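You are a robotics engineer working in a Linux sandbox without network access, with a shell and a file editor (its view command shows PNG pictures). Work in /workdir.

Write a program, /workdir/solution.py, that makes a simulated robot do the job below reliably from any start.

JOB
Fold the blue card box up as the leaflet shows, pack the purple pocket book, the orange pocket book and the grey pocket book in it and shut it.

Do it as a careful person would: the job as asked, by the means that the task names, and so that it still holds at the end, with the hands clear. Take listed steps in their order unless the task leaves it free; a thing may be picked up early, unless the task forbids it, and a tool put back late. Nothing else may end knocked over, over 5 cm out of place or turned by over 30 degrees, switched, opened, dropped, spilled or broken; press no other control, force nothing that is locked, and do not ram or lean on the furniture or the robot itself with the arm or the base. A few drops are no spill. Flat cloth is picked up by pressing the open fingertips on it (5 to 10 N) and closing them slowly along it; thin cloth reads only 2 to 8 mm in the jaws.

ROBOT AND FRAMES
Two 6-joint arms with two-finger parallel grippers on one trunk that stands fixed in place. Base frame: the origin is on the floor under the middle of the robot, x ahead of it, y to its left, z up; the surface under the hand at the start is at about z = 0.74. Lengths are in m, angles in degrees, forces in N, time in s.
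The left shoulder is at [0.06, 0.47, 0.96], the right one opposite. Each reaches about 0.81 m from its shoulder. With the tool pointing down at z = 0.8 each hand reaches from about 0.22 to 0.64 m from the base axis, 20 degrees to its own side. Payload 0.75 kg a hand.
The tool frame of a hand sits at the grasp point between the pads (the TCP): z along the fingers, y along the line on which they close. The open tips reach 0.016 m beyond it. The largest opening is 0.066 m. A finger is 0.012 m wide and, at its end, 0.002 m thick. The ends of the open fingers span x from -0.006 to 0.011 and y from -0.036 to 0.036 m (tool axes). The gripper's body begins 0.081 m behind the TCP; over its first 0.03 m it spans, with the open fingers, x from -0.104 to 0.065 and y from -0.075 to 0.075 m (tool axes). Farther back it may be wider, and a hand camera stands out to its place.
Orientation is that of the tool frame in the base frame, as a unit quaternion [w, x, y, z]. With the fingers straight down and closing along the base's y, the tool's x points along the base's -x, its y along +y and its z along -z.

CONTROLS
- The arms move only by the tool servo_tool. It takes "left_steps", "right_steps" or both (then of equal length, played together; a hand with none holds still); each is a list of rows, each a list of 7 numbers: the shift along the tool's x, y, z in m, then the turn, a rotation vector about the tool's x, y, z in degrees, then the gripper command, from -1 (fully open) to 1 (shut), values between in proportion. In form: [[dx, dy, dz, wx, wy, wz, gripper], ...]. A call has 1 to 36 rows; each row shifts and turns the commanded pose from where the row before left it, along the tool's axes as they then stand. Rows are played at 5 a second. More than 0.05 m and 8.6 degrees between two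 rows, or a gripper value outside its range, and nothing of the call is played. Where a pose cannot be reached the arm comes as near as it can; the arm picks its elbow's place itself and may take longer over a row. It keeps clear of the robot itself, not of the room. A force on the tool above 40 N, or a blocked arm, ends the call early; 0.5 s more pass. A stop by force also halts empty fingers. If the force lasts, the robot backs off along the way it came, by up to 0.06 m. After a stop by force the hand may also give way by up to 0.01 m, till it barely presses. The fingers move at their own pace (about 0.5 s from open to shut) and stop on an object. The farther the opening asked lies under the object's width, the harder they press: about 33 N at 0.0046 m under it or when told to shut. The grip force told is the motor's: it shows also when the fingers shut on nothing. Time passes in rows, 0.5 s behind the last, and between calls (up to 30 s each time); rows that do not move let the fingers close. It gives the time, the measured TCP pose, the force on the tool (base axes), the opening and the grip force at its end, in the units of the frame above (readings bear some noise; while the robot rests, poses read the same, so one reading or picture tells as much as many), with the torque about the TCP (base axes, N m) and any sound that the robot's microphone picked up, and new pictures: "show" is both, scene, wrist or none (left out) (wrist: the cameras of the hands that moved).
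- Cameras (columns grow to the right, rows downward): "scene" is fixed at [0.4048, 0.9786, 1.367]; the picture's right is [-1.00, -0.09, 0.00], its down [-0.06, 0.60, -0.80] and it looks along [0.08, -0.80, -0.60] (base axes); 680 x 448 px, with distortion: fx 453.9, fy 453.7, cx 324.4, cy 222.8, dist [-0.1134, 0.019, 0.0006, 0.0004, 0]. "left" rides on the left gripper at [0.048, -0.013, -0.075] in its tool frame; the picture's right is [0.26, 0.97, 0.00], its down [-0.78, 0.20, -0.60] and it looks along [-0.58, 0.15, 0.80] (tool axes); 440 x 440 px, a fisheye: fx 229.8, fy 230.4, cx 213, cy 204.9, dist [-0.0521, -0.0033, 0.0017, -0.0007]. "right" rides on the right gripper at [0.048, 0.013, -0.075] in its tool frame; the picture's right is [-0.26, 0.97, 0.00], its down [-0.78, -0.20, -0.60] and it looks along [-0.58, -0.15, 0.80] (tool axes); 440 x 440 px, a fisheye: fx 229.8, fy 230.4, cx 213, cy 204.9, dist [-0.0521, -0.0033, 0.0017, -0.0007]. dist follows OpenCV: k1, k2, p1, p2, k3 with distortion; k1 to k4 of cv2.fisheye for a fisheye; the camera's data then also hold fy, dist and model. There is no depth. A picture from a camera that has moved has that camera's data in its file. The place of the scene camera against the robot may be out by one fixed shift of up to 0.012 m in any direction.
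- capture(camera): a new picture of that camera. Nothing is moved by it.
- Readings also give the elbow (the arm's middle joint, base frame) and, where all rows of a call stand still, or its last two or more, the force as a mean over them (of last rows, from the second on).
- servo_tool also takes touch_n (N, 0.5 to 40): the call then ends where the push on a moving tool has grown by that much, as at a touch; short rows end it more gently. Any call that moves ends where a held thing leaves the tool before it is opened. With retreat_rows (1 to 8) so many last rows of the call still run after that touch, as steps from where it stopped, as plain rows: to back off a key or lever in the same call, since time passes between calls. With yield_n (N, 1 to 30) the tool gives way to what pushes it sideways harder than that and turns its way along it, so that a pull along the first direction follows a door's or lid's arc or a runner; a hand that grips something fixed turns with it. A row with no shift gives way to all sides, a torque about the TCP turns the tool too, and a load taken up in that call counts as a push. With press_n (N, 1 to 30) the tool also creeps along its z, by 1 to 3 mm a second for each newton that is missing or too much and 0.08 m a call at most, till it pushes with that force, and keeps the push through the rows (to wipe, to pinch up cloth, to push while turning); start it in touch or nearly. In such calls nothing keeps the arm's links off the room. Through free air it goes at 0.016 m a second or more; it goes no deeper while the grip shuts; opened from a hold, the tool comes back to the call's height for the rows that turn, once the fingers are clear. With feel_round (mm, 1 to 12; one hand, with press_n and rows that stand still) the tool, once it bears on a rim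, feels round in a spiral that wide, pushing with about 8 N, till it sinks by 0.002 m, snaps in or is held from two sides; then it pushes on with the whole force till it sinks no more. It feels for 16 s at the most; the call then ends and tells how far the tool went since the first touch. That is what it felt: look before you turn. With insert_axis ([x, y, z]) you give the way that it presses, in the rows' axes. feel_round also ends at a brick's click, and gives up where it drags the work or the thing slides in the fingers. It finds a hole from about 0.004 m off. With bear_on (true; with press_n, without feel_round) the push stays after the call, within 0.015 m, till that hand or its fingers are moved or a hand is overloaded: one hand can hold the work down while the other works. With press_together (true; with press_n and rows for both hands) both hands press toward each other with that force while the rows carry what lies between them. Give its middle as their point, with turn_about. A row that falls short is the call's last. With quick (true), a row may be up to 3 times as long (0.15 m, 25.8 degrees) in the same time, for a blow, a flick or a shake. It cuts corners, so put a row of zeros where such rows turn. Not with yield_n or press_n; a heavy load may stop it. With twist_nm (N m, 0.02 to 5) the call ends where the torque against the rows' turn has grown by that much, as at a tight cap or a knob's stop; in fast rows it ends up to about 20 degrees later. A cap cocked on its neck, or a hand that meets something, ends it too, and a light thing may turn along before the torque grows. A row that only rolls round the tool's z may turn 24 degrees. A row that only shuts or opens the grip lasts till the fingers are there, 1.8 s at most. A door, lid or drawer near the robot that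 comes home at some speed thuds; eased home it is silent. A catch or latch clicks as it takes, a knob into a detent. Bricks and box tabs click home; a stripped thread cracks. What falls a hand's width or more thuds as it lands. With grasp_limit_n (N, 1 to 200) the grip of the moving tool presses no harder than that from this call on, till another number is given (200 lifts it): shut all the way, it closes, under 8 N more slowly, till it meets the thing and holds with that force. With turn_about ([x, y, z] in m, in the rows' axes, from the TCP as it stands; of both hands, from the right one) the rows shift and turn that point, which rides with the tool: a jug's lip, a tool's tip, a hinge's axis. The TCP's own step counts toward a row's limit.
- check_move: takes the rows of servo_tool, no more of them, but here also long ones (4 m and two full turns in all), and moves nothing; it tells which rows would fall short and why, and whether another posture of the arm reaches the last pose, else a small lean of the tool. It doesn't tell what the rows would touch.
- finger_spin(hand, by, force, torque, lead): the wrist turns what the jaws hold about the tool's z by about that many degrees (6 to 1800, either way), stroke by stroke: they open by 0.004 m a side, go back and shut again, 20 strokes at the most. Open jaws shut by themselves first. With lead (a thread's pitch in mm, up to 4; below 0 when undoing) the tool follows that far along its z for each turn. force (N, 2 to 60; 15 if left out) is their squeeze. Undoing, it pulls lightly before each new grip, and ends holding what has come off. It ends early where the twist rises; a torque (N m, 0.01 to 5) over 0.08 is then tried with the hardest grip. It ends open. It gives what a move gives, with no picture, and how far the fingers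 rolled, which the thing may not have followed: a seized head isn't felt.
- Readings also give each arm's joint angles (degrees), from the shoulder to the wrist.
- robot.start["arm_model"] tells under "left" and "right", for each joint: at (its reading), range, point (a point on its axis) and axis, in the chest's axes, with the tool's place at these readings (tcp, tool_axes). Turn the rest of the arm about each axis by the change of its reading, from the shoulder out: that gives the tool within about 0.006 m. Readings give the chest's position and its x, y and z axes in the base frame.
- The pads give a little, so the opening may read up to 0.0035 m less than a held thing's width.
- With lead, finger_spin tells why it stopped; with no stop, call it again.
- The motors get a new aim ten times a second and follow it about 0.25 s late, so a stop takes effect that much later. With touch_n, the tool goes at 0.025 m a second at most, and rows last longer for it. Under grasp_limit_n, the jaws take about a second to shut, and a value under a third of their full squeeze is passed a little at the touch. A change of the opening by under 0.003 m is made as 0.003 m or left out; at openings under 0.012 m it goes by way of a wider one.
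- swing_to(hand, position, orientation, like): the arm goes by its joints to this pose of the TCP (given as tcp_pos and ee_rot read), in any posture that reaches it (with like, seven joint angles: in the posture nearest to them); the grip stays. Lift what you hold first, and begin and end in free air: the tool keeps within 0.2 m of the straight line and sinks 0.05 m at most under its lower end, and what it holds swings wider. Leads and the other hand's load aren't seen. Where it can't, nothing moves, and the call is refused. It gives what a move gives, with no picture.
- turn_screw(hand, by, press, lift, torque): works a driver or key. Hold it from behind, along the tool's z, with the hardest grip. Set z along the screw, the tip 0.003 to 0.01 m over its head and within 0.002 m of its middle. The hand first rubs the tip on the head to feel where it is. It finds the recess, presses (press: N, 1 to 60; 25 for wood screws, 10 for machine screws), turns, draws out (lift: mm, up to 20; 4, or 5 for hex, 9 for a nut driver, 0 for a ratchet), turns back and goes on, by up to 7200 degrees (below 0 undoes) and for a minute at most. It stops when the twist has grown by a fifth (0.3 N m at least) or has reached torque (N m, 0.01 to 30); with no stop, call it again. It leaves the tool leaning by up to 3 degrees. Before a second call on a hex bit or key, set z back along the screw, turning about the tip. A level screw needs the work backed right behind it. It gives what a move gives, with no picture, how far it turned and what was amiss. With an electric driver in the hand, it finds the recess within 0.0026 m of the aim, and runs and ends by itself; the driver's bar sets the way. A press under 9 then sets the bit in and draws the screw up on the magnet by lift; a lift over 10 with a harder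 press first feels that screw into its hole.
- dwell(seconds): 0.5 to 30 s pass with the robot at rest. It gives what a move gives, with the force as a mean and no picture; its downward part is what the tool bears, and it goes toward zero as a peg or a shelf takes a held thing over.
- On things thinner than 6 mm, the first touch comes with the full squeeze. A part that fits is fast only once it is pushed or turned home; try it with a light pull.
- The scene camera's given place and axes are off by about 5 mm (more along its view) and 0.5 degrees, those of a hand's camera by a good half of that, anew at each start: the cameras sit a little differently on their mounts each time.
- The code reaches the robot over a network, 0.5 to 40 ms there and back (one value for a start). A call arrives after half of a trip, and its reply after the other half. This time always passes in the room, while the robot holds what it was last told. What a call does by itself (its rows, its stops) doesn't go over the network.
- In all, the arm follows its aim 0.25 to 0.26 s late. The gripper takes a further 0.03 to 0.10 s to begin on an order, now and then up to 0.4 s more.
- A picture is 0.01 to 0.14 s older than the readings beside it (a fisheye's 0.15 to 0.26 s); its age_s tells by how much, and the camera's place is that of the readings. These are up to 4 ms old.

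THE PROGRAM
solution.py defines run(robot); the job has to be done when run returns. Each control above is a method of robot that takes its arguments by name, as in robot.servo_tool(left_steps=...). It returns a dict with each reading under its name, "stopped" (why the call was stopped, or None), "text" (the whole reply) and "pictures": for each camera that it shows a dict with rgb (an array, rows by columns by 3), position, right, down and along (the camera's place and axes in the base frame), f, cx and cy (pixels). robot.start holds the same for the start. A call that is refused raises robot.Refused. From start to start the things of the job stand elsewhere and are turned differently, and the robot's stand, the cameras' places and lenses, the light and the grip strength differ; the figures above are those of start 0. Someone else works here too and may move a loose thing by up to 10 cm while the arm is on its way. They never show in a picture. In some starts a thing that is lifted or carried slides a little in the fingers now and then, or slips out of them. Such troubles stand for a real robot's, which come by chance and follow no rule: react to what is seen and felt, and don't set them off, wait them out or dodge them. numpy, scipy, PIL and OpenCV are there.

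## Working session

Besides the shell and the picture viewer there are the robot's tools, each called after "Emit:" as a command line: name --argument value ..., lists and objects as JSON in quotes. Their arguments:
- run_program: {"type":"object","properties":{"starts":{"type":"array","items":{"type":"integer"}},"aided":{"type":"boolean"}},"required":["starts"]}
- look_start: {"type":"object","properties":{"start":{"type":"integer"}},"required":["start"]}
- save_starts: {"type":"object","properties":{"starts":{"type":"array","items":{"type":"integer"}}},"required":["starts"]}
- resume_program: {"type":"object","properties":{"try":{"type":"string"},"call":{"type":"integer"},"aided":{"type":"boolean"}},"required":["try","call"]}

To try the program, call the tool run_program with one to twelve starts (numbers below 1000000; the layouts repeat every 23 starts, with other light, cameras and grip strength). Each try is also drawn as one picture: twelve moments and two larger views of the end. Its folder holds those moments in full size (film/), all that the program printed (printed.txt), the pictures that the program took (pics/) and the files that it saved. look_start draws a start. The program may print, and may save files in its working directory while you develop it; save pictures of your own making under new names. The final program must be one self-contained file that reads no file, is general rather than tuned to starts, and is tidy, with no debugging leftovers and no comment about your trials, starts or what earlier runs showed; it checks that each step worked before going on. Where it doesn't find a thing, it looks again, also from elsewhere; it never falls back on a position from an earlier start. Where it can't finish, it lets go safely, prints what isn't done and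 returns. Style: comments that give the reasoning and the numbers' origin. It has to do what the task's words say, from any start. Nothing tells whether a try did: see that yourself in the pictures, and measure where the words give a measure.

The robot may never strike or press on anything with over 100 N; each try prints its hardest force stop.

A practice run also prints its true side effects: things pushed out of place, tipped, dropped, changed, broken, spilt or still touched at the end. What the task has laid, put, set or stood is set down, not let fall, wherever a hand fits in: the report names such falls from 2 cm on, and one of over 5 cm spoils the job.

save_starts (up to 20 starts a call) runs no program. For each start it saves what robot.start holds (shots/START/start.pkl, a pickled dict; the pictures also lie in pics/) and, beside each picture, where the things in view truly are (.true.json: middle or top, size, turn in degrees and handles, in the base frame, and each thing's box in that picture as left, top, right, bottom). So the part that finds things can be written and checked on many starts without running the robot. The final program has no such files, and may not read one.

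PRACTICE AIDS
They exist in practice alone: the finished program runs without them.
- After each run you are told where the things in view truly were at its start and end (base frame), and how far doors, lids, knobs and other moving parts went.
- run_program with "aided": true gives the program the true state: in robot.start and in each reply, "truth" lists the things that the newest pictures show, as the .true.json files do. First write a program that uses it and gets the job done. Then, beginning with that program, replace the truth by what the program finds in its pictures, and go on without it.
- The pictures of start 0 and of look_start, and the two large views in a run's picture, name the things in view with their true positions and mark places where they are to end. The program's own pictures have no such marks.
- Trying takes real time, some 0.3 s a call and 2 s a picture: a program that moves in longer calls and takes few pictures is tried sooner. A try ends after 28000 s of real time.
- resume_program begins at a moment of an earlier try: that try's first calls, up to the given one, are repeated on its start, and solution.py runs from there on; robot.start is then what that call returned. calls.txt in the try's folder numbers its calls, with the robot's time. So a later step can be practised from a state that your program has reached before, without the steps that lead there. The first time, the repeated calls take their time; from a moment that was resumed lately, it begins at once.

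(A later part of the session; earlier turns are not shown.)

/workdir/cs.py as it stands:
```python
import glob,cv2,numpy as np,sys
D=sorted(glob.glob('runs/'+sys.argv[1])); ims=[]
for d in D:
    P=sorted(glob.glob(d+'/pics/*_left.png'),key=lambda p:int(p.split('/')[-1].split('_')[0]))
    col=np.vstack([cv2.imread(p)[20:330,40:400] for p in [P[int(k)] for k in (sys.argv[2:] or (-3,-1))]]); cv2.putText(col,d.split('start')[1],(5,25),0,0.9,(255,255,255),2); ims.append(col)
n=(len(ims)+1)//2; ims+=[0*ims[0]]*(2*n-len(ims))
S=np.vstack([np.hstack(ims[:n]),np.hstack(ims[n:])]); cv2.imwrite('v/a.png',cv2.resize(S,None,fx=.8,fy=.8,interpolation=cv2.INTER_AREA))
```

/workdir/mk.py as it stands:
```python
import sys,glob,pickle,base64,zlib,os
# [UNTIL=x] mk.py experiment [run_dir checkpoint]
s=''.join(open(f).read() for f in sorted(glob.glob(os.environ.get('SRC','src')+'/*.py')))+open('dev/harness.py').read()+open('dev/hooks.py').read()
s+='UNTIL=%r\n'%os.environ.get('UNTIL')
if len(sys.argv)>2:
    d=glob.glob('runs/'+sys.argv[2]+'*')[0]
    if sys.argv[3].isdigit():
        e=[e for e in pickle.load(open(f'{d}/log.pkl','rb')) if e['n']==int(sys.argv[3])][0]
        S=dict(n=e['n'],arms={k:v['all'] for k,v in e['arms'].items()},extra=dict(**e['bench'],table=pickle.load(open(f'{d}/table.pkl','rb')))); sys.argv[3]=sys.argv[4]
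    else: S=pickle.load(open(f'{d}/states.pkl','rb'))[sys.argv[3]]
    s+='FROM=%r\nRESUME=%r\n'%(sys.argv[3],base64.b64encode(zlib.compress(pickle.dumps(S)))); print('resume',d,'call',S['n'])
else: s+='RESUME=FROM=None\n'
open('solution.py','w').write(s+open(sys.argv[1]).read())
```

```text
truly, at the start (base frame, m): blue card box middle [0.442, 0.271, 0.741], turned -84.0 degrees; purple pocket book middle [0.506, 0.022, 0.748], turned 116.0 degrees; blue card box inside top [0.444, 0.271, 0.743], turned -84.0 degrees; orange pocket book middle [0.348, -0.025, 0.748], turned 118.0 degrees; grey pocket book middle [0.581, -0.19, 0.748], turned 175.0 degrees; letter i block middle [0.338, -0.141, 0.752], turned -76.0 degrees; blue card box front wall middle [0.355, 0.262, 0.741], turned to -0.0 degrees (shut 90.0, open 0.0); blue card box left side middle [0.429, 0.401, 0.741], turned to 0.0 degrees (shut 90.0, open 0.0); blue card box wall top middle [0.327, 0.259, 0.741], turned to -0.0 degrees (shut 90.0, open 0.0); blue card box back wall middle [0.53, 0.28, 0.741], turned to -0.0 degrees (shut 90.0, open 0.0); blue card box left front ear middle [0.339, 0.391, 0.741], turned to -0.0 degrees (shut 90.0, open 0.0); blue card box inner wall middle [0.301, 0.256, 0.741], turned to -0.0 degrees (shut 90.0, open 0.0); blue card box left back ear middle [0.516, 0.41, 0.741], turned to 0.0 degrees (shut 90.0, open 0.0); blue card box right side middle [0.456, 0.141, 0.741], turned to 0.0 degrees (shut 90.0, open 0.0); blue card box right front ear middle [0.367, 0.132, 0.741], turned to -0.0 degrees (shut 90.0, open 0.0); blue card box lid middle [0.613, 0.289, 0.741], turned to -0.0 degrees (shut 90.0, open 0.0)
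truly, at the end (base frame, m): blue card box inside top [0.349, 0.233, 0.743], turned -80.0 degrees; blue card box left lid wing middle [0.335, 0.334, 0.77], turned to 91.7 degrees (shut 90.0, open 0.0); blue card box left side middle [0.329, 0.338, 0.766], turned to 90.4 degrees (shut 90.0, open 0.0); blue card box wall top middle [0.287, 0.223, 0.789], turned to 94.9 degrees (shut 90.0, open 0.0); blue card box lid middle [0.354, 0.234, 0.788], turned to 93.9 degrees (shut 90.0, open 0.0); blue card box lid flap middle [0.295, 0.224, 0.767], turned to 85.7 degrees (shut 90.0, open 0.0); blue card box inner wall middle [0.291, 0.223, 0.765], turned to 84.2 degrees (shut 90.0, open 0.0); blue card box front wall middle [0.284, 0.222, 0.766], turned to 89.4 degrees (shut 90.0, open 0.0); blue card box back wall middle [0.411, 0.244, 0.766], turned to 87.5 degrees (shut 90.0, open 0.0); letter i block middle [0.338, -0.141, 0.752], turned -76.0 degrees; blue card box right lid wing middle [0.369, 0.134, 0.77], turned to 91.3 degrees (shut 90.0, open 0.0); blue card box right side middle [0.365, 0.129, 0.766], turned to 91.1 degrees (shut 90.0, open 0.0)
truly, parts that move: blue card box front wall turns from 90 (shut) to 0 (open) degrees: -0 at the start, -0.1 to 89.9 on the way, 89.4 at the end; blue card box left side turns from 90 (shut) to 0 (open) degrees: 0 at the start, 0 to 156.8 on the way, 90.4 at the end; blue card box wall top turns from 90 (shut) to 0 (open) degrees: -0 at the start, -0 to 139.3 on the way, 94.9 at the end; blue card box back wall turns from 90 (shut) to 0 (open) degrees: -0 at the start, -0.5 to 90.5 on the way, 87.5 at the end; blue card box left front ear turns from 90 (shut) to 0 (open) degrees: -0 at the start, -65.4 to 150.4 on the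 way, 89.6 at the end; blue card box inner wall turns from 90 (shut) to 0 (open) degrees: -0 at the start, -1.2 to 108.8 on the way, 84.2 at the end; blue card box left back ear turns from 90 (shut) to 0 (open) degrees: 0 at the start, -65.3 to 151.5 on the way, 89.4 at the end; blue card box right side turns from 90 (shut) to 0 (open) degrees: 0 at the start, 0 to 157.9 on the way, 91.1 at the end

start 228: the program ran to its end; ended at 1702 s after 985 calls; force stops 0; side effects: none; picture: runs/139_start228/film.png
truly, at the start (base frame, m): blue card box middle [0.499, 0.335, 0.741], turned 107.0 degrees; purple pocket book middle [0.458, -0.039, 0.748], turned 88.0 degrees; blue card box inside top [0.497, 0.335, 0.743], turned 107.0 degrees; orange pocket book middle [0.578, 0.107, 0.748], turned 177.0 degrees; grey pocket book middle [0.358, -0.144, 0.748], turned 144.0 degrees; blue card box right lid wing middle [0.297, 0.399, 0.741], turned to 0.0 degrees (shut 90.0, open 0.0); blue card box right back ear middle [0.377, 0.435, 0.741], turned to 0.0 degrees (shut 90.0, open 0.0); blue card box lid middle [0.335, 0.286, 0.741], turned to 0.0 degrees (shut 90.0, open 0.0); blue card box back wall middle [0.414, 0.309, 0.741], turned to -0.0 degrees (shut 90.0, open 0.0); blue card box lid flap middle [0.259, 0.263, 0.741], turned to 0.0 degrees (shut 90.0, open 0.0); blue card box right side middle [0.461, 0.46, 0.741], turned to 0.0 degrees (shut 90.0, open 0.0); letter i block middle [0.282, 0.027, 0.752], turned -88.0 degrees; blue card box left lid wing middle [0.367, 0.17, 0.741], turned to 0.0 degrees (shut 90.0, open 0.0); blue card box left back ear middle [0.452, 0.185, 0.741], turned to 0.0 degrees (shut 90.0, open 0.0);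 blue card box right front ear middle [0.547, 0.486, 0.741], turned to -0.0 degrees (shut 90.0, open 0.0); blue card box front wall middle [0.583, 0.361, 0.741], turned to -0.0 degrees (shut 90.0, open 0.0)
truly, at the end (base frame, m): blue card box inside top [0.347, 0.21, 0.743], turned -72.0 degrees; blue card box left lid wing middle [0.319, 0.308, 0.77], turned to 92.4 degrees (shut 90.0, open 0.0); blue card box left side middle [0.313, 0.311, 0.766], turned to 91.1 degrees (shut 90.0, open 0.0); blue card box lid middle [0.352, 0.212, 0.787], turned to 94.4 degrees (shut 90.0, open 0.0); blue card box wall top middle [0.287, 0.191, 0.789], turned to 94.4 degrees (shut 90.0, open 0.0); blue card box back wall middle [0.407, 0.229, 0.766], turned to 87.5 degrees (shut 90.0, open 0.0); blue card box inner wall middle [0.291, 0.192, 0.765], turned to 84.8 degrees (shut 90.0, open 0.0); blue card box front wall middle [0.284, 0.19, 0.766], turned to 89.4 degrees (shut 90.0, open 0.0); iron type frame middle [0.546, -0.305, 0.75], turned -97.0 degrees
truly, parts that move: blue card box right lid wing turns from 90 (shut) to 0 (open) degrees: 0 at the start, 0 to 160.2 on the way, 92.2 at the end; blue card box right back ear turns from 90 (shut) to 0 (open) degrees: 0 at the start, -61.3 to 150.8 on the way, 89.4 at the end; blue card box lid turns from 90 (shut) to 0 (open) degrees: 0 at the start, 0 to 94.4 on the way, 94.4 at the end; blue card box back wall turns from 90 (shut) to 0 (open) degrees: -0 at the start, -0.6 to 90.5 on the way, 87.5 at the end; blue card box lid flap turns from 90 (shut) to 0 (open) degrees: 0 at the start, 0 to 106.7 on the way, 85.2 at the end; blue card box right side turns from 90 (shut) to 0 (open) degrees: 0 at the start,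 0 to 155.7 on the way, 89.8 at the end; blue card box left lid wing turns from 90 (shut) to 0 (open) degrees: 0 at the start, 0 to 160.2 on the way, 92.4 at the end; blue card box left back ear turns from 90 (shut) to 0 (open) degrees: 0 at the start, -52.3 to 152.1 on the way, 89.5 at the end

start 229: the program ran to its end; ended at 1874 s after 1094 calls; force stops 0; side effects: none; picture: runs/139_start229/film.png
truly, at the start (base frame, m): blue card box middle [0.397, 0.185, 0.741], turned -86.0 degrees; purple pocket book middle [0.469, -0.091, 0.748], turned -103.0 degrees; blue card box inside top [0.398, 0.185, 0.743], turned -86.0 degrees; orange pocket book middle [0.344, -0.14, 0.748], turned 75.0 degrees; grey pocket book middle [0.592, -0.212, 0.748], turned -157.0 degrees; blue card box right front ear middle [0.315, 0.049, 0.741], turned to -0.0 degrees (shut 90.0, open 0.0); blue card box inner wall middle [0.254, 0.176, 0.741], turned to -0.0 degrees (shut 90.0, open 0.0); blue card box wall top middle [0.281, 0.178, 0.741], turned to -0.0 degrees (shut 90.0, open 0.0); blue card box front wall middle [0.308, 0.179, 0.741], turned to -0.0 degrees (shut 90.0, open 0.0); letter i block middle [0.262, -0.199, 0.752], turned -87.0 degrees; blue card box right side middle [0.405, 0.055, 0.741], turned to 0.0 degrees (shut 90.0, open 0.0); blue card box left front ear middle [0.298, 0.31, 0.741], turned to -0.0 degrees (shut 90.0, open 0.0); blue card box right back ear middle [0.492, 0.06, 0.741], turned to 0.0 degrees (shut 90.0, open 0.0); blue card box back wall middle [0.485, 0.191, 0.741], turned to -0.0 degrees (shut 90.0, open 0.0); blue card box left side middle [0.388, 0.315, 0.741], turned to 0.0 degrees (shut 90.0, open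 0.0); blue card box left back ear middle [0.476, 0.321, 0.741], turned to 0.0 degrees (shut 90.0, open 0.0)
truly, at the end (base frame, m): blue card box inside top [0.349, 0.196, 0.743], turned -66.0 degrees; blue card box left lid wing middle [0.311, 0.29, 0.771], turned to 90.7 degrees (shut 90.0, open 0.0); blue card box left side middle [0.304, 0.292, 0.766], turned to 90.1 degrees (shut 90.0, open 0.0); letter r block middle [0.485, -0.374, 0.752], turned -95.0 degrees; iron type frame middle [0.529, -0.529, 0.75], turned -96.0 degrees; blue card box lid middle [0.354, 0.198, 0.789], turned to 93.4 degrees (shut 90.0, open 0.0); letter i block middle [0.262, -0.199, 0.752], turned -87.0 degrees; blue card box back wall middle [0.407, 0.221, 0.766], turned to 87.4 degrees (shut 90.0, open 0.0); blue card box wall top middle [0.292, 0.17, 0.789], turned to 93.6 degrees (shut 90.0, open 0.0); star block middle [0.554, -0.381, 0.752], turned -94.0 degrees; blue card box inner wall middle [0.295, 0.172, 0.766], turned to 85.6 degrees (shut 90.0, open 0.0); blue card box front wall middle [0.289, 0.169, 0.766], turned to 89.4 degrees (shut 90.0, open 0.0); letter i block middle [0.624, -0.388, 0.752], turned -95.0 degrees
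truly, parts that move: blue card box right front ear turns from 90 (shut) to 0 (open) degrees: -0 at the start, -70.6 to 151.8 on the way, 89.6 at the end; blue card box inner wall turns from 90 (shut) to 0 (open) degrees: -0 at the start, -1.1 to 110 on the way, 85.6 at the end; blue card box wall top turns from 90 (shut) to 0 (open) degrees: -0 at the start, -0 to 136.5 on the way, 93.6 at the end; blue card box front wall turns from 90 (shut) to 0 (open) degrees: -0 at the start, -0.1 to 90.6 on the way, 89.4 at the end; blue card box right side turns from 90 (shut) to 0 (open) degrees: 0 at the start, 0 to 158.5 on the way, 90.5 at the end; blue card box left front ear turns from 90 (shut) to 0 (open) degrees: -0 at the start, -65.4 to 149.9 on the way, 89.6 at the end; blue card box right back ear turns from 90 (shut) to 0 (open) degrees: 0 at the start, -70.5 to 151.2 on the way, 89.4 at the end; blue card box back wall turns from 90 (shut) to 0 (open) degrees: -0 at the start, -0.7 to 90.5 on the way, 87.4 at the end

start 230: the program ran to its end; ended at 1795 s after 1049 calls; force stops 0; side effects: none; picture: runs/139_start230/film.png
truly, at the start (base frame, m): blue card box middle [0.435, 0.379, 0.741], turned -69.0 degrees; purple pocket book middle [0.607, 0.123, 0.748], turned 177.0 degrees; blue card box inside top [0.437, 0.38, 0.743], turned -69.0 degrees; orange pocket book middle [0.441, 0.113, 0.748], turned -138.0 degrees; grey pocket book middle [0.369, -0.145, 0.748], turned 179.0 degrees; blue card box left side middle [0.388, 0.502, 0.741], turned to 0.0 degrees (shut 90.0, open 0.0); letter i block middle [0.288, -0.001, 0.752], turned -83.0 degrees; blue card box left front ear middle [0.304, 0.469, 0.741], turned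 to -0.0 degrees (shut 90.0, open 0.0); blue card box front wall middle [0.353, 0.348, 0.741], turned to -0.0 degrees (shut 90.0, open 0.0); blue card box left back ear middle [0.47, 0.533, 0.741], turned to 0.0 degrees (shut 90.0, open 0.0); blue card box back wall middle [0.518, 0.411, 0.741], turned to -0.0 degrees (shut 90.0, open 0.0); blue card box wall top middle [0.327, 0.338, 0.741], turned to -0.0 degrees (shut 90.0, open 0.0); blue card box inner wall middle [0.302, 0.329, 0.741], turned to -0.0 degrees (shut 90.0, open 0.0); blue card box left lid wing middle [0.555, 0.553, 0.741], turned to 0.0 degrees (shut 90.0, open 0.0); blue card box lid middle [0.595, 0.441, 0.741], turned to -0.0 degrees (shut 90.0, open 0.0); blue card box right side middle [0.482, 0.257, 0.741], turned to 0.0 degrees (shut 90.0, open 0.0)
truly, at the end (base frame, m): blue card box inside top [0.343, 0.207, 0.743], turned -77.0 degrees; blue card box left lid wing middle [0.323, 0.307, 0.769], turned to 92.0 degrees (shut 90.0, open 0.0); blue card box left side middle [0.317, 0.31, 0.766], turned to 90.6 degrees (shut 90.0, open 0.0); blue card box lid middle [0.348, 0.208, 0.787], turned to 94.8 degrees (shut 90.0, open 0.0); blue card box wall top middle [0.282, 0.193, 0.789], turned to 94.8 degrees (shut 90.0, open 0.0); blue card box lid flap middle [0.29, 0.195, 0.765], turned to 84.8 degrees (shut 90.0, open 0.0); blue card box inner wall middle [0.285, 0.194, 0.765], turned to 84.3 degrees (shut 90.0, open 0.0); blue card box back wall middle [0.405, 0.222, 0.766], turned to 87.5 degrees (shut 90.0, open 0.0); blue card box front wall middle [0.278, 0.192, 0.766], turned to 89.4 degrees (shut 90.0, open 0.0); iron type frame middle [0.574, -0.314, 0.75], turned -92.0 degrees
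truly, parts that move: blue card box left side turns from 90 (shut) to 0 (open) degrees: 0 at the start, 0 to 155.6 on the way, 90.6 at the end; blue card box left front ear turns from 90 (shut) to 0 (open) degrees: -0 at the start, -61.7 to 149.8 on the way, 89.6 at the end; blue card box front wall turns from 90 (shut) to 0 (open) degrees: -0 at the start, -0.1 to 90.1 on the way, 89.4 at the end; blue card box left back ear turns from 90 (shut) to 0 (open) degrees: 0 at the start, -61.7 to 151.4 on the way, 89.5 at the end; blue card box back wall turns from 90 (shut) to 0 (open) degrees: -0 at the start, -0.6 to 90.5 on the way, 87.5 at the end; blue card box wall top turns from 90 (shut) to 0 (open) degrees: -0 at the start, -0 to 139.3 on the way, 94.8 at the end; blue card box inner wall turns from 90 (shut) to 0 (open) degrees: -0 at the start, -1 to 108.9 on the way, 84.3 at the end; blue card box left lid wing turns from 90 (shut) to 0 (open) degrees: 0 at the start, 0 to 157.4 on the way, 92 at the end

start 231: the program ran to its end; ended at 1898 s after 1127 calls; force stops 1, the hardest at 55 N; side effects: none; picture: runs/139_start231/film.png
truly, at the start (base frame, m): blue card box middle [0.404, 0.332, 0.741], turned -99.0 degrees; purple pocket book middle [0.639, 0.091, 0.748], turned -102.0 degrees; blue card box inside top [0.406, 0.332, 0.743], turned -99.0 degrees; orange pocket book middle [0.553, -0.004, 0.748], turned 118.0 degrees; grey pocket book middle [0.328, -0.136, 0.748], turned 23.0 degrees; blue card box back wall middle [0.491, 0.318, 0.741], turned to -0.0 degrees (shut 90.0, open 0.0); letter i block middle [0.315, -0.02, 0.752], turned -81.0 degrees; blue card box right side middle [0.383, 0.203, 0.741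], turned to 0.0 degrees (shut 90.0, open 0.0); blue card box right back ear middle [0.47, 0.19, 0.741], turned to 0.0 degrees (shut 90.0, open 0.0); blue card box lid middle [0.573, 0.305, 0.741], turned to -0.0 degrees (shut 90.0, open 0.0); blue card box front wall middle [0.317, 0.346, 0.741], turned to -0.0 degrees (shut 90.0, open 0.0); blue card box right lid wing middle [0.557, 0.186, 0.741], turned to 0.0 degrees (shut 90.0, open 0.0); blue card box wall top middle [0.29, 0.351, 0.741], turned to -0.0 degrees (shut 90.0, open 0.0); blue card box right front ear middle [0.295, 0.218, 0.741], turned to -0.0 degrees (shut 90.0, open 0.0); blue card box left side middle [0.425, 0.461, 0.741], turned to 0.0 degrees (shut 90.0, open 0.0); blue card box left back ear middle [0.511, 0.447, 0.741], turned to 0.0 degrees (shut 90.0, open 0.0)
truly, at the end (base frame, m): blue card box inside top [0.347, 0.236, 0.743], turned -82.0 degrees; blue card box left lid wing middle [0.336, 0.338, 0.769], turned to 88.4 degrees (shut 90.0, open 0.0); blue card box left side middle [0.331, 0.341, 0.766], turned to 90.5 degrees (shut 90.0, open 0.0); blue card box wall top middle [0.285, 0.227, 0.789], turned to 93.9 degrees (shut 90.0, open 0.0); blue card box lid middle [0.352, 0.236, 0.787], turned to 95.2 degrees (shut 90.0, open 0.0); blue card box inner wall middle [0.288, 0.228, 0.765], turned to 85.5 degrees (shut 90.0, open 0.0); blue card box front wall middle [0.281, 0.227, 0.766], turned to 89.4 degrees (shut 90.0, open 0.0); blue card box lid flap middle [0.293, 0.228, 0.764], turned to 84.0 degrees (shut 90.0, open 0.0); blue card box back wall middle [0.41, 0.244, 0.766], turned to 87.6 degrees (shut 90.0, open 0.0); blue card box right side middle [0.36, 0.131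, 0.766], turned to 91.3 degrees (shut 90.0, open 0.0)
truly, parts that move: blue card box back wall turns from 90 (shut) to 0 (open) degrees: -0 at the start, -1.3 to 90.5 on the way, 87.6 at the end; blue card box right side turns from 90 (shut) to 0 (open) degrees: 0 at the start, 0 to 157.8 on the way, 91.3 at the end; blue card box right back ear turns from 90 (shut) to 0 (open) degrees: 0 at the start, -68.2 to 150.9 on the way, 89.5 at the end; blue card box lid turns from 90 (shut) to 0 (open) degrees: -0 at the start, -0.2 to 95.2 on the way, 95.2 at the end; blue card box front wall turns from 90 (shut) to 0 (open) degrees: -0 at the start, -1.1 to 90 on the way, 89.4 at the end; blue card box right lid wing turns from 90 (shut) to 0 (open) degrees: 0 at the start, 0 to 157.8 on the way, 92 at the end; blue card box wall top turns from 90 (shut) to 0 (open) degrees: -0 at the start, -0 to 143 on the way, 93.9 at the end; blue card box right front ear turns from 90 (shut) to 0 (open) degrees: -0 at the start, -68.2 to 152.7 on the way, 89.6 at the end

start 232: the program ran to its end; ended at 1822 s after 1061 calls; force stops 0; side effects: none; picture: runs/139_start232/film.png
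truly, at the start (base frame, m): blue card box middle [0.442, 0.254, 0.741], turned -82.0 degrees; purple pocket book middle [0.52, 0.003, 0.748], turned 72.0 degrees; blue card box inside top [0.443, 0.254, 0.743], turned -82.0 degrees; orange pocket book middle [0.408, -0.166, 0.748], turned 148.0 degrees; grey pocket book middle [0.356, 0.0, 0.748], turned -76.0 degrees; blue card box left side middle [0.424, 0.384, 0.741], turned to 0.0 degrees (shut 90.0, open 0.0); letter i block middle [0.285, -0.087, 0.752], turned -82.0 degrees; blue card box left back ear middle [0.511, 0.396, 0.741], turned to 0.0 degrees (shut 90.0, open 0.0); blue card box left front ear middle [0.335, 0.371, 0.741], turned to -0.0 degrees (shut 90.0, open 0.0); blue card box back wall middle [0.529, 0.266, 0.741], turned to -0.0 degrees (shut 90.0, open 0.0); blue card box front wall middle [0.354, 0.242, 0.741], turned to -0.0 degrees (shut 90.0, open 0.0); blue card box wall top middle [0.327, 0.238, 0.741], turned to -0.0 degrees (shut 90.0, open 0.0); blue card box inner wall middle [0.301, 0.234, 0.741], turned to -0.0 degrees (shut 90.0, open 0.0); blue card box left lid wing middle [0.598, 0.397, 0.741], turned to 0.0 degrees (shut 90.0, open 0.0); blue card box lid middle [0.611, 0.278, 0.741], turned to -0.0 degrees (shut 90.0, open 0.0); blue card box right side middle [0.46, 0.125, 0.741], turned to 0.0 degrees (shut 90.0, open 0.0)
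truly, at the end (base frame, m): blue card box inside top [0.329, 0.245, 0.743], turned -76.0 degrees; blue card box left lid wing middle [0.306, 0.345, 0.77], turned to 89.7 degrees (shut 90.0, open 0.0); blue card box left side middle [0.301, 0.348, 0.766], turned to 89.8 degrees (shut 90.0, open 0.0); blue card box lid middle [0.334, 0.246, 0.788], turned to 93.7 degrees (shut 90.0, open 0.0); blue card box wall top middle [0.268, 0.23, 0.789], turned to 93.0 degrees (shut 90.0, open 0.0); blue card box back wall middle [0.39, 0.261, 0.766], turned to 87.4 degrees (shut 90.0, open 0.0); blue card box lid flap middle [0.276, 0.232, 0.767], turned to 85.8 degrees (shut 90.0, open 0.0); blue card box inner wall middle [0.271, 0.231, 0.766], turned to 86.2 degrees (shut 90.0, open 0.0); blue card box front wall middle [0.264, 0.229, 0.766], turned to 89.4 degrees (shut 90.0, open 0.0); iron type frame middle [0.582, -0.39, 0.75], turned -91.0 degrees; blue card box right side middle [0.353, 0.142, 0.766], turned to 91.4 degrees (shut 90.0, open 0.0); letter r block middle [0.523, -0.24, 0.752], turned -90.0 degrees
truly, parts that move: blue card box left side turns from 90 (shut) to 0 (open) degrees: 0 at the start, 0 to 156.4 on the way, 89.8 at the end; blue card box left back ear turns from 90 (shut) to 0 (open) degrees: 0 at the start, -64 to 150 on the way, 89.4 at the end; blue card box left front ear turns from 90 (shut) to 0 (open) degrees: -0 at the start, -64 to 145.5 on the way, 89.6 at the end; blue card box back wall turns from 90 (shut) to 0 (open) degrees: -0 at the start, -0.7 to 90.5 on the way, 87.4 at the end; blue card box front wall turns from 90 (shut) to 0 (open) degrees: -0 at the start, -0.1 to 90.7 on the way, 89.4 at the end; blue card box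 wall top turns from 90 (shut) to 0 (open) degrees: -0 at the start, -0 to 139.6 on the way, 93 at the end; blue card box inner wall turns from 90 (shut) to 0 (open) degrees: -0 at the start, -0.9 to 110.2 on the way, 86.2 at the end; blue card box left lid wing turns from 90 (shut) to 0 (open) degrees: 0 at the start, -0.1 to 155.7 on the way, 89.7 at the end
```

```bash
cd /workdir && for d in runs/139_*; do echo $d $(wc -c < $d/printed.txt); done; python3 cs.py '139*'; grep -n -i -E "force|stop" runs/139_start231/calls.txt | head; head -c 600 runs/139_start231/calls.txt
```

```text
runs/139_start221 0
runs/139_start222 0
runs/139_start223 0
runs/139_start224 0
runs/139_start225 0
runs/139_start226 0
runs/139_start227 0
runs/139_start228 0
runs/139_start229 0
runs/139_start230 0
runs/139_start231 0
runs/139_start232 0
1 3.2 s servo_tool
2 5.3 s servo_tool
3 5.3 s capture
4 7.4 s servo_tool
5 8.1 s servo_tool
6 9.9 s servo_tool
7 10.6 s servo_tool
8 14.2 s servo_tool
9 14.9 s servo_tool
10 17.3 s servo_tool
11 18.0 s servo_tool
12 21.8 s servo_tool
13 22.6 s servo_tool
14 26.2 s servo_tool
15 26.9 s servo_tool
16 29.1 s servo_tool
17 29.8 s servo_tool
18 32.6 s servo_tool
19 33.3 s servo_tool
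20 35.1 s servo_tool
21 37.1 s servo_tool
22 41.4 s servo_tool
23 42.1 s servo_tool
24 43.5 s servo_tool
25 44.2 s servo_tool
26 47.5 s servo_tool
27 48.2 s servo_tool
28 49.9 s servo_tool
29 50.6 s servo_tool
30 54.4 s
```

View /workdir/v/a.png

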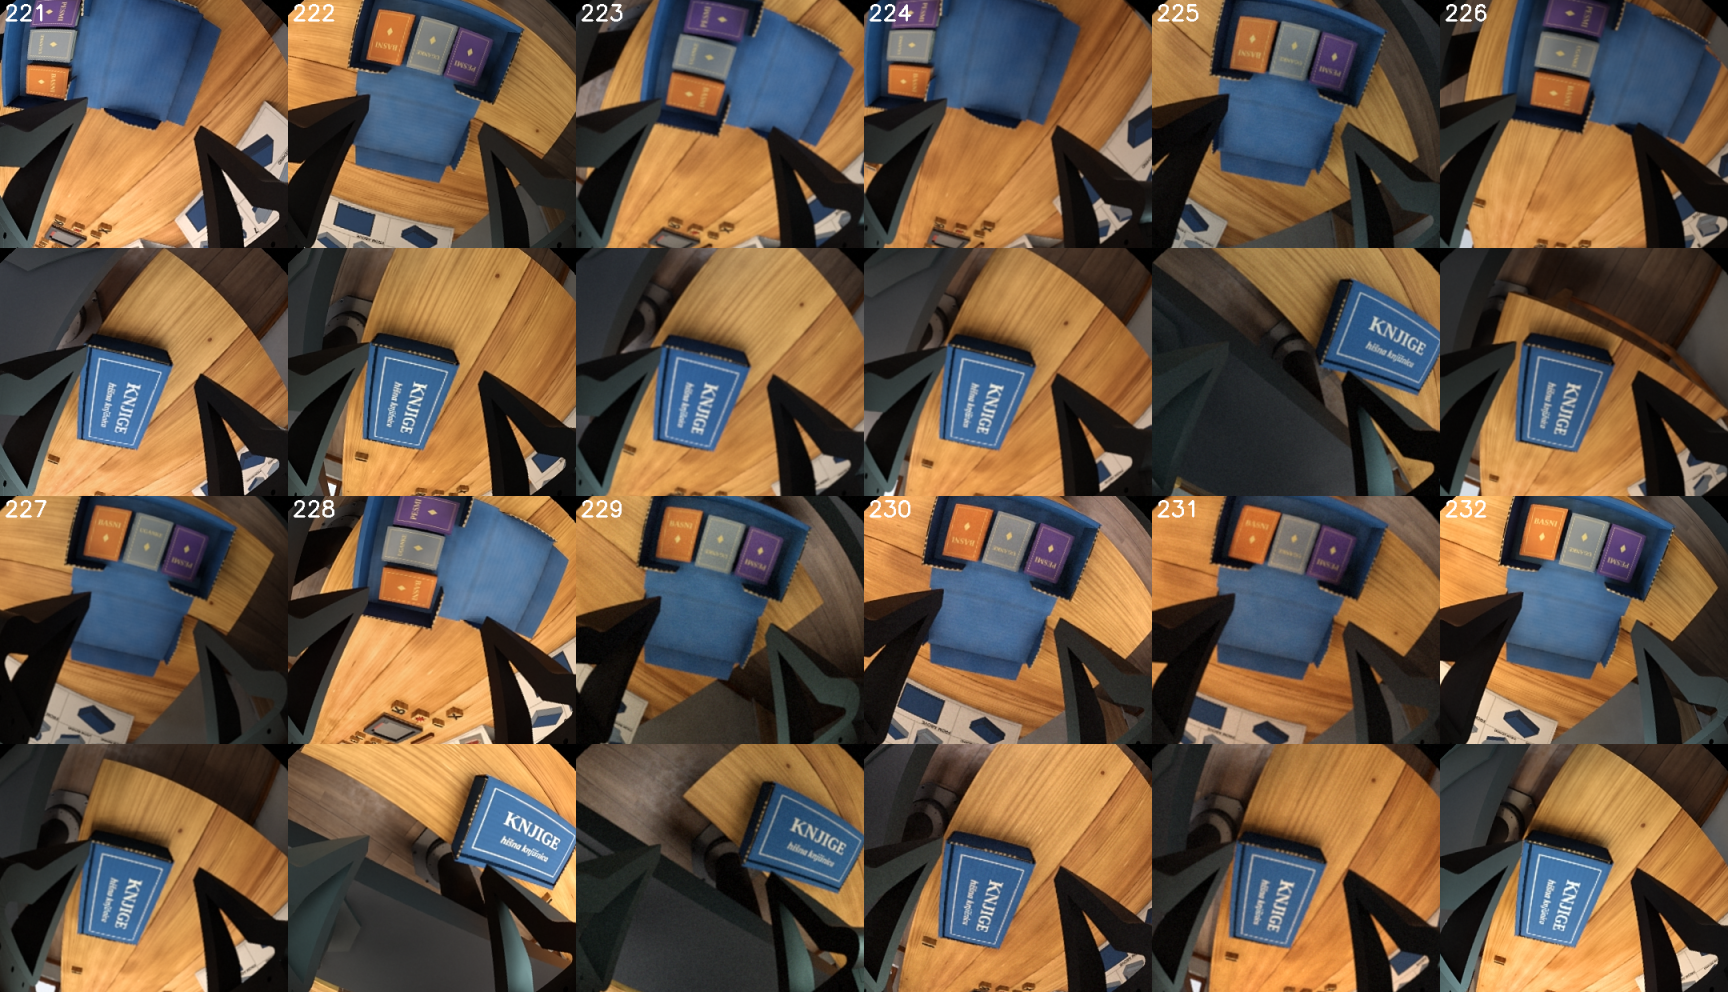

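```bash
cd /workdir && cat dev/f2.py | head -60; python3 mk.py dev/f2.py; grep -n "stopped" src/*.py | head -20
```

```text
def main(robot):
    J=revive(robot,Packer) if RESUME else Packer(robot); go=not RESUME; BENCH.append(J)
    for name,(_,f) in zip('found sides ears locked packed flap shut'.split(),STEPS):
        if go:
            f(J); J.mark(name)
            if name==UNTIL: return
        go=go or name=={'front':'ears','rolled':'ears','left side':'found','right side':'found'}.get(FROM,FROM)
    J.get_clear(); J.left.park(); J.right.park()
src/20_arm.py:229:            stopped = reply["stopped"]
src/20_arm.py:230:            if not stopped and "out of reach" in reply["text"]:
src/20_arm.py:233:            if stopped:
src/20_arm.py:236:                if "left the tool" not in stopped or holding:
src/20_arm.py:237:                    raise Stopped("the %s arm was %s" % (self.name, stopped))
src/20_arm.py:240:                row = re.search(r"row (\d+)", stopped)
src/60_bench.py:103:        """Take a hand's camera to a pose by way of a height. If the arm is stopped, the picture is taken there."""
src/60_bench.py:235:            # A hand that is caught on the card may be stopped again on its way out.
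```

Emit:
run_program --starts '[231]' --aided true

```text
start 231: the program ran to its end; ended at 920 s after 537 calls; force stops 0; side effects: none; picture: runs/140_start231/film.png
truly, at the start (base frame, m): blue card box middle [0.404, 0.332, 0.741], turned -99.0 degrees; purple pocket book middle [0.639, 0.091, 0.748], turned -102.0 degrees; blue card box inside top [0.406, 0.332, 0.743], turned -99.0 degrees; orange pocket book middle [0.553, -0.004, 0.748], turned 118.0 degrees; grey pocket book middle [0.328, -0.136, 0.748], turned 23.0 degrees; blue card box back wall middle [0.491, 0.318, 0.741], turned to -0.0 degrees (shut 90.0, open 0.0); letter i block middle [0.315, -0.02, 0.752], turned -81.0 degrees; blue card box right side middle [0.383, 0.203, 0.741], turned to 0.0 degrees (shut 90.0, open 0.0); blue card box right back ear middle [0.47, 0.19, 0.741], turned to 0.0 degrees (shut 90.0, open 0.0); blue card box lid middle [0.573, 0.305, 0.741], turned to -0.0 degrees (shut 90.0, open 0.0); blue card box front wall middle [0.317, 0.346, 0.741], turned to -0.0 degrees (shut 90.0, open 0.0); blue card box right lid wing middle [0.557, 0.186, 0.741], turned to 0.0 degrees (shut 90.0, open 0.0); blue card box wall top middle [0.29, 0.351, 0.741], turned to -0.0 degrees (shut 90.0, open 0.0); blue card box right front ear middle [0.295, 0.218, 0.741], turned to -0.0 degrees (shut 90.0, open 0.0); blue card box left side middle [0.425, 0.461, 0.741], turned to 0.0 degrees (shut 90.0, open 0.0); blue card box left back ear middle [0.511, 0.447, 0.741], turned to 0.0 degrees (shut 90.0, open 0.0)
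truly, at the end (base frame, m): blue card box middle [0.471, 0.338, 0.742], turned -70.0 degrees; purple pocket book middle [0.677, 0.052, 0.748], turned -102.0 degrees; blue card box inside top [0.473, 0.338, 0.743], turned -70.0 degrees; orange pocket book middle [0.553, -0.004, 0.748], turned 118.0 degrees; grey pocket book middle [0.328, -0.136, 0.748], turned 23.0 degrees; blue card box right side middle [0.506, 0.238, 0.766], turned to 91.8 degrees (shut 90.0, open 0.0); blue card box right back ear middle [0.556, 0.284, 0.765], turned to 87.0 degrees (shut 90.0, open 0.0); blue card box right lid wing middle [0.675, 0.283, 0.742], turned to 0.1 degrees (shut 90.0, open 0.0); letter x block middle [0.694, -0.103, 0.752], turned -88.0 degrees; star block middle [0.624, -0.172, 0.752], turned -88.0 degrees; blue card box back wall middle [0.554, 0.367, 0.742], turned to -0.0 degrees (shut 90.0, open 0.0); letter r block middle [0.554, -0.172, 0.752], turned -89.0 degrees; blue card box inner wall middle [0.397, 0.311, 0.805], turned to 1.4 degrees (shut 90.0, open 0.0); box leaflet middle [0.878, 0.27, 0.873], turned -92.0 degrees; letter i block middle [0.694, -0.173, 0.752], turned -89.0 degrees; blue card box wall top middle [0.384, 0.307, 0.782], turned to 69.4 degrees (shut 90.0, open 0.0)
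truly, parts that move: blue card box back wall turns from 90 (shut) to 0 (open) degrees: -0 at the start, -0.6 to 1.2 on the way, -0 at the end; blue card box right side turns from 90 (shut) to 0 (open) degrees: 0 at the start, 0 to 158.7 on the way, 91.8 at the end; blue card box right back ear turns from 90 (shut) to 0 (open) degrees: 0 at the start, -71.4 to 150 on the way, 87 at the end; blue card box lid turns from 90 (shut) to 0 (open) degrees: -0 at the start, -0 to 0.1 on the way, 0 at the end; blue card box front wall turns from 90 (shut) to 0 (open) degrees: -0 at the start, -0.1 to 90.9 on the way, 51.4 at the end; blue card box right lid wing turns from 90 (shut) to 0 (open) degrees: 0 at the start, 0 to 0.1 on the way, 0.1 at the end; blue card box wall top turns from 90 (shut) to 0 (open) degrees: -0 at the start, -0 to 140.3 on the way, 69.4 at the end; blue card box right front ear turns from 90 (shut) to 0 (open) degrees: -0 at the start, -71.5 to 151.9 on the way, 88.7 at the end
EXC
```

```bash
cd /workdir; cp solution.py v/dev_j.py; cp v/final_j.py solution.py; wc runs/140_start231/printed.txt; tail -120 runs/140_start231/printed.txt | cut -c1-260
```

```text
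1 1 4 runs/140_start231/printed.txt
EXC
```

```bash
cd /workdir && ls src; grep -n "def " src/7*.py src/8*.py src/9*.py | head -80
```

```text
10_base.py
20_arm.py
30_cam.py
35_box.py
40_blank.py
45_books.py
50_survey.py
60_bench.py
65_move.py
70_fold.py
75_pack.py
90_run.py
src/70_fold.py:6:def rest_angle(held):
src/70_fold.py:13:def leaning_in(point, lean, back, headings):
src/70_fold.py:28:    def __init__(self, crease, edge, goal, farthest):
src/70_fold.py:49:    def bend(self, tilt):
src/70_fold.py:53:    def span(self, tilt, bent=None):
src/70_fold.py:57:    def tool(self, way, tilt, opening, lift=0):
src/70_fold.py:62:    def pinching(self, way, tilt):
src/70_fold.py:65:    def beyond_edge(self, way, distance, lift=0):
src/70_fold.py:74:    def meet_edge(self, stroke, way):
src/70_fold.py:99:    def lift_edge(self, stroke, way, count):
src/70_fold.py:118:    def take_edge(self, stroke, way):
src/70_fold.py:126:    def rock(self, stroke, way, squeeze):
src/70_fold.py:148:    def release(self, stroke, way, tilt):
src/70_fold.py:157:    def bend(self, name, goal, rim, farthest, count):
src/70_fold.py:173:        def poses(way):
src/70_fold.py:188:    def fold(self, name, goal, least, rim=None, farthest=46):
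src/70_fold.py:208:    def fold_sides(self):
src/70_fold.py:216:    def turn_ear(self, name, goal):
src/70_fold.py:221:        def tool(way, angle, lift=0, ease=0, upright=90):
src/70_fold.py:230:        def swing(way, count):
src/70_fold.py:251:    def fold_ear(self, name):
src/70_fold.py:266:    def fold_ears(self):
src/70_fold.py:270:    def raise_front(self):
src/70_fold.py:290:    def hold(self, left, holds):
src/70_fold.py:309:    def roll(self):
src/70_fold.py:318:        def tool(way, outer, lean, opening):
src/70_fold.py:321:        def pushing(way, wall, off=0):
src/70_fold.py:324:        def wrapping(way, bend):
src/70_fold.py:330:        def poses(way):
src/70_fold.py:366:    def pinch(self, way, x):
src/70_fold.py:371:        def tool(height, lean, opening):
src/70_fold.py:392:    def seat_tabs(self):
src/70_fold.py:396:        def tool(way, x, height):
src/70_fold.py:406:    def press_ridge(self):
src/70_fold.py:410:        def tool(way, height):
src/70_fold.py:424:    def lock_front(self):
src/70_fold.py:450:    def fold_lid_edges(self):
src/75_pack.py:10:    def across(way, point, lean=0):
src/75_pack.py:14:    def spread(self):
src/75_pack.py:23:    def close_up(self, side):
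src/75_pack.py:27:        def path(way):
src/75_pack.py:36:    def pack(self):
src/75_pack.py:38:        def poses(way):
src/75_pack.py:57:    def at_lid(way, rear, lean, opening):
src/75_pack.py:64:    def lifting(self, way, angle, back=0):
src/75_pack.py:70:    def pushing(self, way, angle, back=0, opening=WIDE):
src/75_pack.py:77:    def tucking(self, way, wall, angle, flap, wider=0):
src/75_pack.py:88:    def lift_lid(self, way):
src/75_pack.py:106:    def swing_lid(self, way, start, flap):
src/75_pack.py:122:    def lower_lid(self, way, stop, push):
src/75_pack.py:128:    def tuck(self, way, start):
src/75_pack.py:141:    def close_lid(self):
src/75_pack.py:147:        def first(way):
src/75_pack.py:152:        def poses(way):
src/75_pack.py:180:    def push_back(self):
src/75_pack.py:194:    def is_shut(self):
src/75_pack.py:199:    def shut(self):
src/90_run.py:12:def run(robot):grep: src/8*.py: No such file or directory
```

```bash
cd /workdir && ls runs/140_start231 | head -20; cat L.py; cat o.sh; sed -n 266,450p src/70_fold.py
```

```text
calls.txt
film
film.png
log.pkl
out.txt
pics
printed.txt
solution.py
states.pkl
table.pkl
import glob
exec(''.join(open(f).read() for f in sorted(glob.glob('/workdir/src/*.py')))+open('/workdir/dev/harness.py').read())
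import json
def last(): return sorted(glob.glob('/workdir/runs/*'))[-1]
def truth0(i):
    T={}
    for c in ['scene','left','right']:
        for t in json.load(open(f'/workdir/shots/{i}/pics/000_{c}.true.json'))['things']: T[t['name'].replace('blue card box','').strip() or 'box']=t
    return T
def start(i): return pickle.load(open(f'/workdir/shots/{i}/start.pkl','rb'))
class R: pass
def cams(d,lo=0):
    "all hand pictures of a run, placed as the program had them"
    i=int(d.split('start')[-1]); LOG=pickle.load(open(d+'/log.pkl','rb')); out=[]
    link=R(); link.reply={}
    for e in LOG:
        link.reply={**link.reply,**e['r']}
        for name in ('left','right'):
            if name in e['r'].get('pictures',{}) and e['n']>lo and e['control']=='servo_tool':
                arm=Arm.__new__(Arm); arm.__dict__.update(e['arms'][name]['all']); arm.link=link
                link.call=lambda *a,**k:e['r']; c=arm.look(); c.n=e['n']; c.name=name; c.truth=tru(link); out.append(c)
    return out
def sheet(ims,cols,f='v/a.png',scale=1):
    h=max(i.shape[0] for i in ims); w=max(i.shape[1] for i in ims); rows=(len(ims)+cols-1)//cols
    S=np.zeros((h*rows,w*cols,3),np.uint8)
    for n,i in enumerate(ims): S[n//cols*h:n//cols*h+i.shape[0],n%cols*w:n%cols*w+i.shape[1]]=np.clip(i,0,255)
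    cv2.imwrite(f,cv2.resize(S[...,::-1],None,fx=scale,fy=scale,interpolation=cv2.INTER_AREA))
cat $(ls -d /workdir/runs/*|tail -${1:-1}|head -1)/out.txt | sed 's/  */ /g; s/tilt 0//; s/, 0.74[12]//; s/\[ /[/g; s/ \]/]/g' | cut -c1-${2:-190}
    def fold_ears(self):
        for corner in ("right front", "right back", "left back", "left front"):
            self.fold_ear(corner + " ear")

    def raise_front(self):
        """Get the front wall to stay half up, with its top bent over."""
        for count in range(16):
            if self.box.angles["front wall"] > 44:
                return
            if self.box.angles["front wall"] < 16:
                # Only with its top out of the way do the jaws span the wall.
                self.fold("wall top", 143, 81, "inner wall", 36)
            reached = self.attempt(self.bend, "front wall", 95, "front wall", 5, count)
            if reached:
                self.box.angles["front wall"] = rest_angle(reached)
            # A whole stroke from the table reaches 57 degrees, and so may one that slips at its very end.
            likely, top = max(self.box.angles["front wall"], rest_angle(57)), self.box.angles["wall top"]
            # A steeper wall has much the same outline, above all when the inner wall is seen edge-on and its
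            # brown cut edge passes for table. So no more is believed than the stroke can have left.
            self.see({"front wall": np.arange(0, likely + 6, 3), "wall top": np.arange(0, 121, 3)}, (0, -20, 0))
            if self.box.angles["front wall"] > likely + 6:
                self.box.angles.update({"front wall": likely, "wall top": top})
        raise Failed("the front wall does not stay up")

    def hold(self, left, holds):
        """Hold the box still for a move of the left hand, and return the best way round for that.

        The right hand presses down on a wall in one of the poses `holds`."""
        options = [(way, hold) for way in (1, -1) for hold in holds
                   if all(hands_apart(T, hold) > 18 for T in left(way))]
        way, hold = self.reach(lambda option: left(option[0]), options,
                               lambda option: [option[1], up(60) @ option[1]], [apply(holds[0], TIP) * (1, 1, 0)])
        arm = self.use(self.right)
        self.approach(up(9) @ hold, 0, arm)
        self.play([(hold, 0)], arm=arm, speed=3)
        # It also bears inwards, where the ears prop the wall.
        for share in (0.3, 0.6, 0.8, 1, 1.2):
            self.play([(pose(p=-1.5 * share * X) @ hold, 0)], -20 * share * Z, arm=arm)
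            if self.link.reply["right_contact_force"][2] > 18:
                break
        self.rep("hold", arm=arm)
        return way

    def roll(self):
        """Push the front wall upright with one finger, wrap its top over the ears with the other, and pinch it flat.

        The wall is 48 mm high; upright, its outer face is at y = -65.5 and the inner wall's crease at y = -57.2."""
        # The ears stop the wall at 90 degrees, so a loose one cannot have stayed steeper than this.
        arm, start = self.left, min(self.box.angles["front wall"], rest_angle(90))
        # The wall pushes back with about 5 N, which would turn the box if it were far from the holding hand.
        x = 35

        def tool(way, outer, lean, opening):
            return tool_at((x, *outer), rot_x(lean) @ axes(-Z, way * Y), TIP - Y * way * opening / 2), opening

        def pushing(way, wall, off=0):
            return tool(way, (-65.5 - 48 * cos(wall) - off, 48 * sin(wall) - 9), 0, WIDE)

        def wrapping(way, bend):
            far = np.interp(bend, (110, 150), (39, 47))
            inner = vec(-57.2 + far * sin(bend) - 1.5 * cos(bend), 49 + far * cos(bend) + 1.5 * sin(bend))
            outer = vec(-65, min(39, inner[1]))
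            return tool(way, outer, atan2(*(inner - outer)[::-1]), np.linalg.norm(inner - outer))

        def poses(way):
            first = pushing(way, start, 7)[0]
            return [up(80) @ first, first, wrapping(way, 53)[0], wrapping(way, 170)[0]]

        way = self.hold(poses, leaning_in((106.5, 25, 49.6), 56, 14, (-25, -8, 10, 30, 50)))
        self.approach(up(55) @ pushing(way, start, 7)[0], WIDE)
        self.play([pushing(way, start, 7)], speed=10)
        for share, walls in enumerate(np.linspace(start, 90, 9).reshape(3, 3), 1):
            self.play([pushing(way, wall) for wall in walls], 1.5 * share * Y, speed=4, grasp_limit_n=200)
        self.rep("push")
        if self.fingertips()[2] > 42.5:
            raise Stopped("the finger rode up on the front wall")
        press = 4.5 * Y - 2 * Z
        self.play([tool(way, (-65.5, 39), 42, WIDE)], press, turn_speed=3)
        self.rep("lean")
        # The jaws are quicker than the arm, so they follow it a row later.
        self.play([(tool(way, (-65.5, 39), 42, opening)[0], min(WIDE, opening + 3.5))
                   for opening in np.linspace(WIDE, 50, 6)], press)
        self.rep("over")
        if self.link.reply["left_grasp_force"] > 8:
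            raise Stopped("the finger caught on the inner wall's edge")
        for share, bends in enumerate(np.linspace(53, 152, 24).reshape(4, 6)):
            self.play([wrapping(way, bend) for bend in bends], press - 3 * share * Z, speed=5)
            self.rep("wrap")
        for _ in range(7):
            # At this opening the inner fingertip passes the inner wall's edge and comes down on the base.
            self.play([tool(way, (-65.5, 4.5), -3, 31.5)], press - 7 * Z, rest=1)
            rolled = self.pinch(way, x)
            if rolled:
                break
        if rolled:
            self.box.angles.update({name: 90 for name in PANELS if name.endswith(("side", "front ear", "front wall"))})
            self.box.angles.update({"wall top": 72, "inner wall": 106})
        self.let_go(arm)
        return rolled

    def pinch(self, way, x):
        """Pinch the inner wall against the outer one. Returns whether they now lie together.

        The tabs scrape over the base with about all the force that the jaws have. Rocking the hand
        makes the inner finger lift them a little."""
        def tool(height, lean, opening):
            return tool_at((x, -65.5, height), rot_x(lean) @ axes(-Z, way * Y), TIP - Y * way * opening / 2)

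        # The double wall reads 8.4 mm with the tabs over their slots, and 9.3 mm with them on the slots' edges.
        for n in range(6):
            gap = self.left.gap()
            T = tool(5.5, 2 * n - 3, gap - 5) if gap > 15 else tool(6 + n, 0, 9)
            self.play([(T, 0)], rest=3, grasp_limit_n=200)
            self.rep("shut")
            if self.left.gap() < 8.7:
                break
        together = 6 < self.left.gap() < 11.5
        # Its creases drive the inner wall down into the slots, once the jaws ease enough to let it slide.
        for squeeze in (200, 20, 14, 10, 7) if together else ():
            clicks = self.link.clicks
            self.play([(tool(5, 0, 8.3), 0)], -2 * Z, rest=6, grasp_limit_n=squeeze)
            self.rep("ease")
            if self.link.clicks > clicks:
                break
        return together

    def seat_tabs(self):
        """Pinch the double wall once more, over each tab."""
        arm = self.use(self.left)

        def tool(way, x, height):
            return tool_at((x, WALL_MIDDLE, height), axes(-Z, way * Y))

        way = self.reach(lambda w: [tool(w, x, height) for x in (-40, 40) for height in (90, 5)])
        for x in (-40, 40):
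            self.approach(tool(way, x, 62), 30)
            self.play([(tool(way, x, 5), None), (tool(way, x, 5), 14)], speed=8, rest=2)
            self.pinch(way, x)
            self.let_go(arm)

    def press_ridge(self):
        """Press the wall's top flat. Returns how high it then stands."""
        arm = self.use(self.left)

        def tool(way, height):
            return tool_at((0, WALL_MIDDLE + 3, height), axes(-Z, way * X))

        way = self.reach(lambda w: [tool(w, 100), tool(w, 50)], pressed=[(0, -64, 0)])
        self.approach(tool(way, 59), WIDE)
        self.play([(tool(way, 52), None)], speed=2)
        for force in (8, 16, 23):
            self.play([(tool(way, 51), None)], -force * Z, rest=2)
        self.rep("ridge")
        self.wait(2)
        height = apply(arm.pose(), TIP)[2] - TABLE
        self.play([(tool(way, lift), None) for lift in (57, 100)])
        return height

    def lock_front(self):
        """Roll the front wall over the ears, until its two tabs have clicked into their slots."""
        for attempt in range(4):
            clicks = self.link.clicks
            if self.box.angles["front wall"] < 80:
                self.raise_front()
                self.mark("front")
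                # A roll that fails leaves the sides leaning out, and then the wall would lever the ears inwards.
                for side in SIDES if attempt else ():
                    with suppress(Failed):
                        self.attempt(self.slide, [self.box.place] * 2, 0, [side])
                self.attempt(self.roll)
                self.see({"front wall": np.arange(0, 91, 2)}, (0, 0, 0))
                self.mark("rolled")
            if self.box.angles["front wall"] > 80:
                if self.link.clicks < clicks + 2:
                    self.attempt(self.seat_tabs)
                height = self.attempt(self.press_ridge)
                self.box.angles.update({"wall top": 90, "inner wall": 90})
                self.see({"front wall": np.arange(30, 91, 2)}, (0, 0, 0))
                # With its tabs in the slots the wall is 51 mm high, and 2.5 mm more if they stand on the base.
                if self.box.angles["front wall"] > 80 and height and (height < 52 or self.link.clicks >= 2):
                    self.box.angles["front wall"], self.locked = 90, True
                    return
        raise Failed("the front wall does not lock")

    def fold_lid_edges(self):
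```

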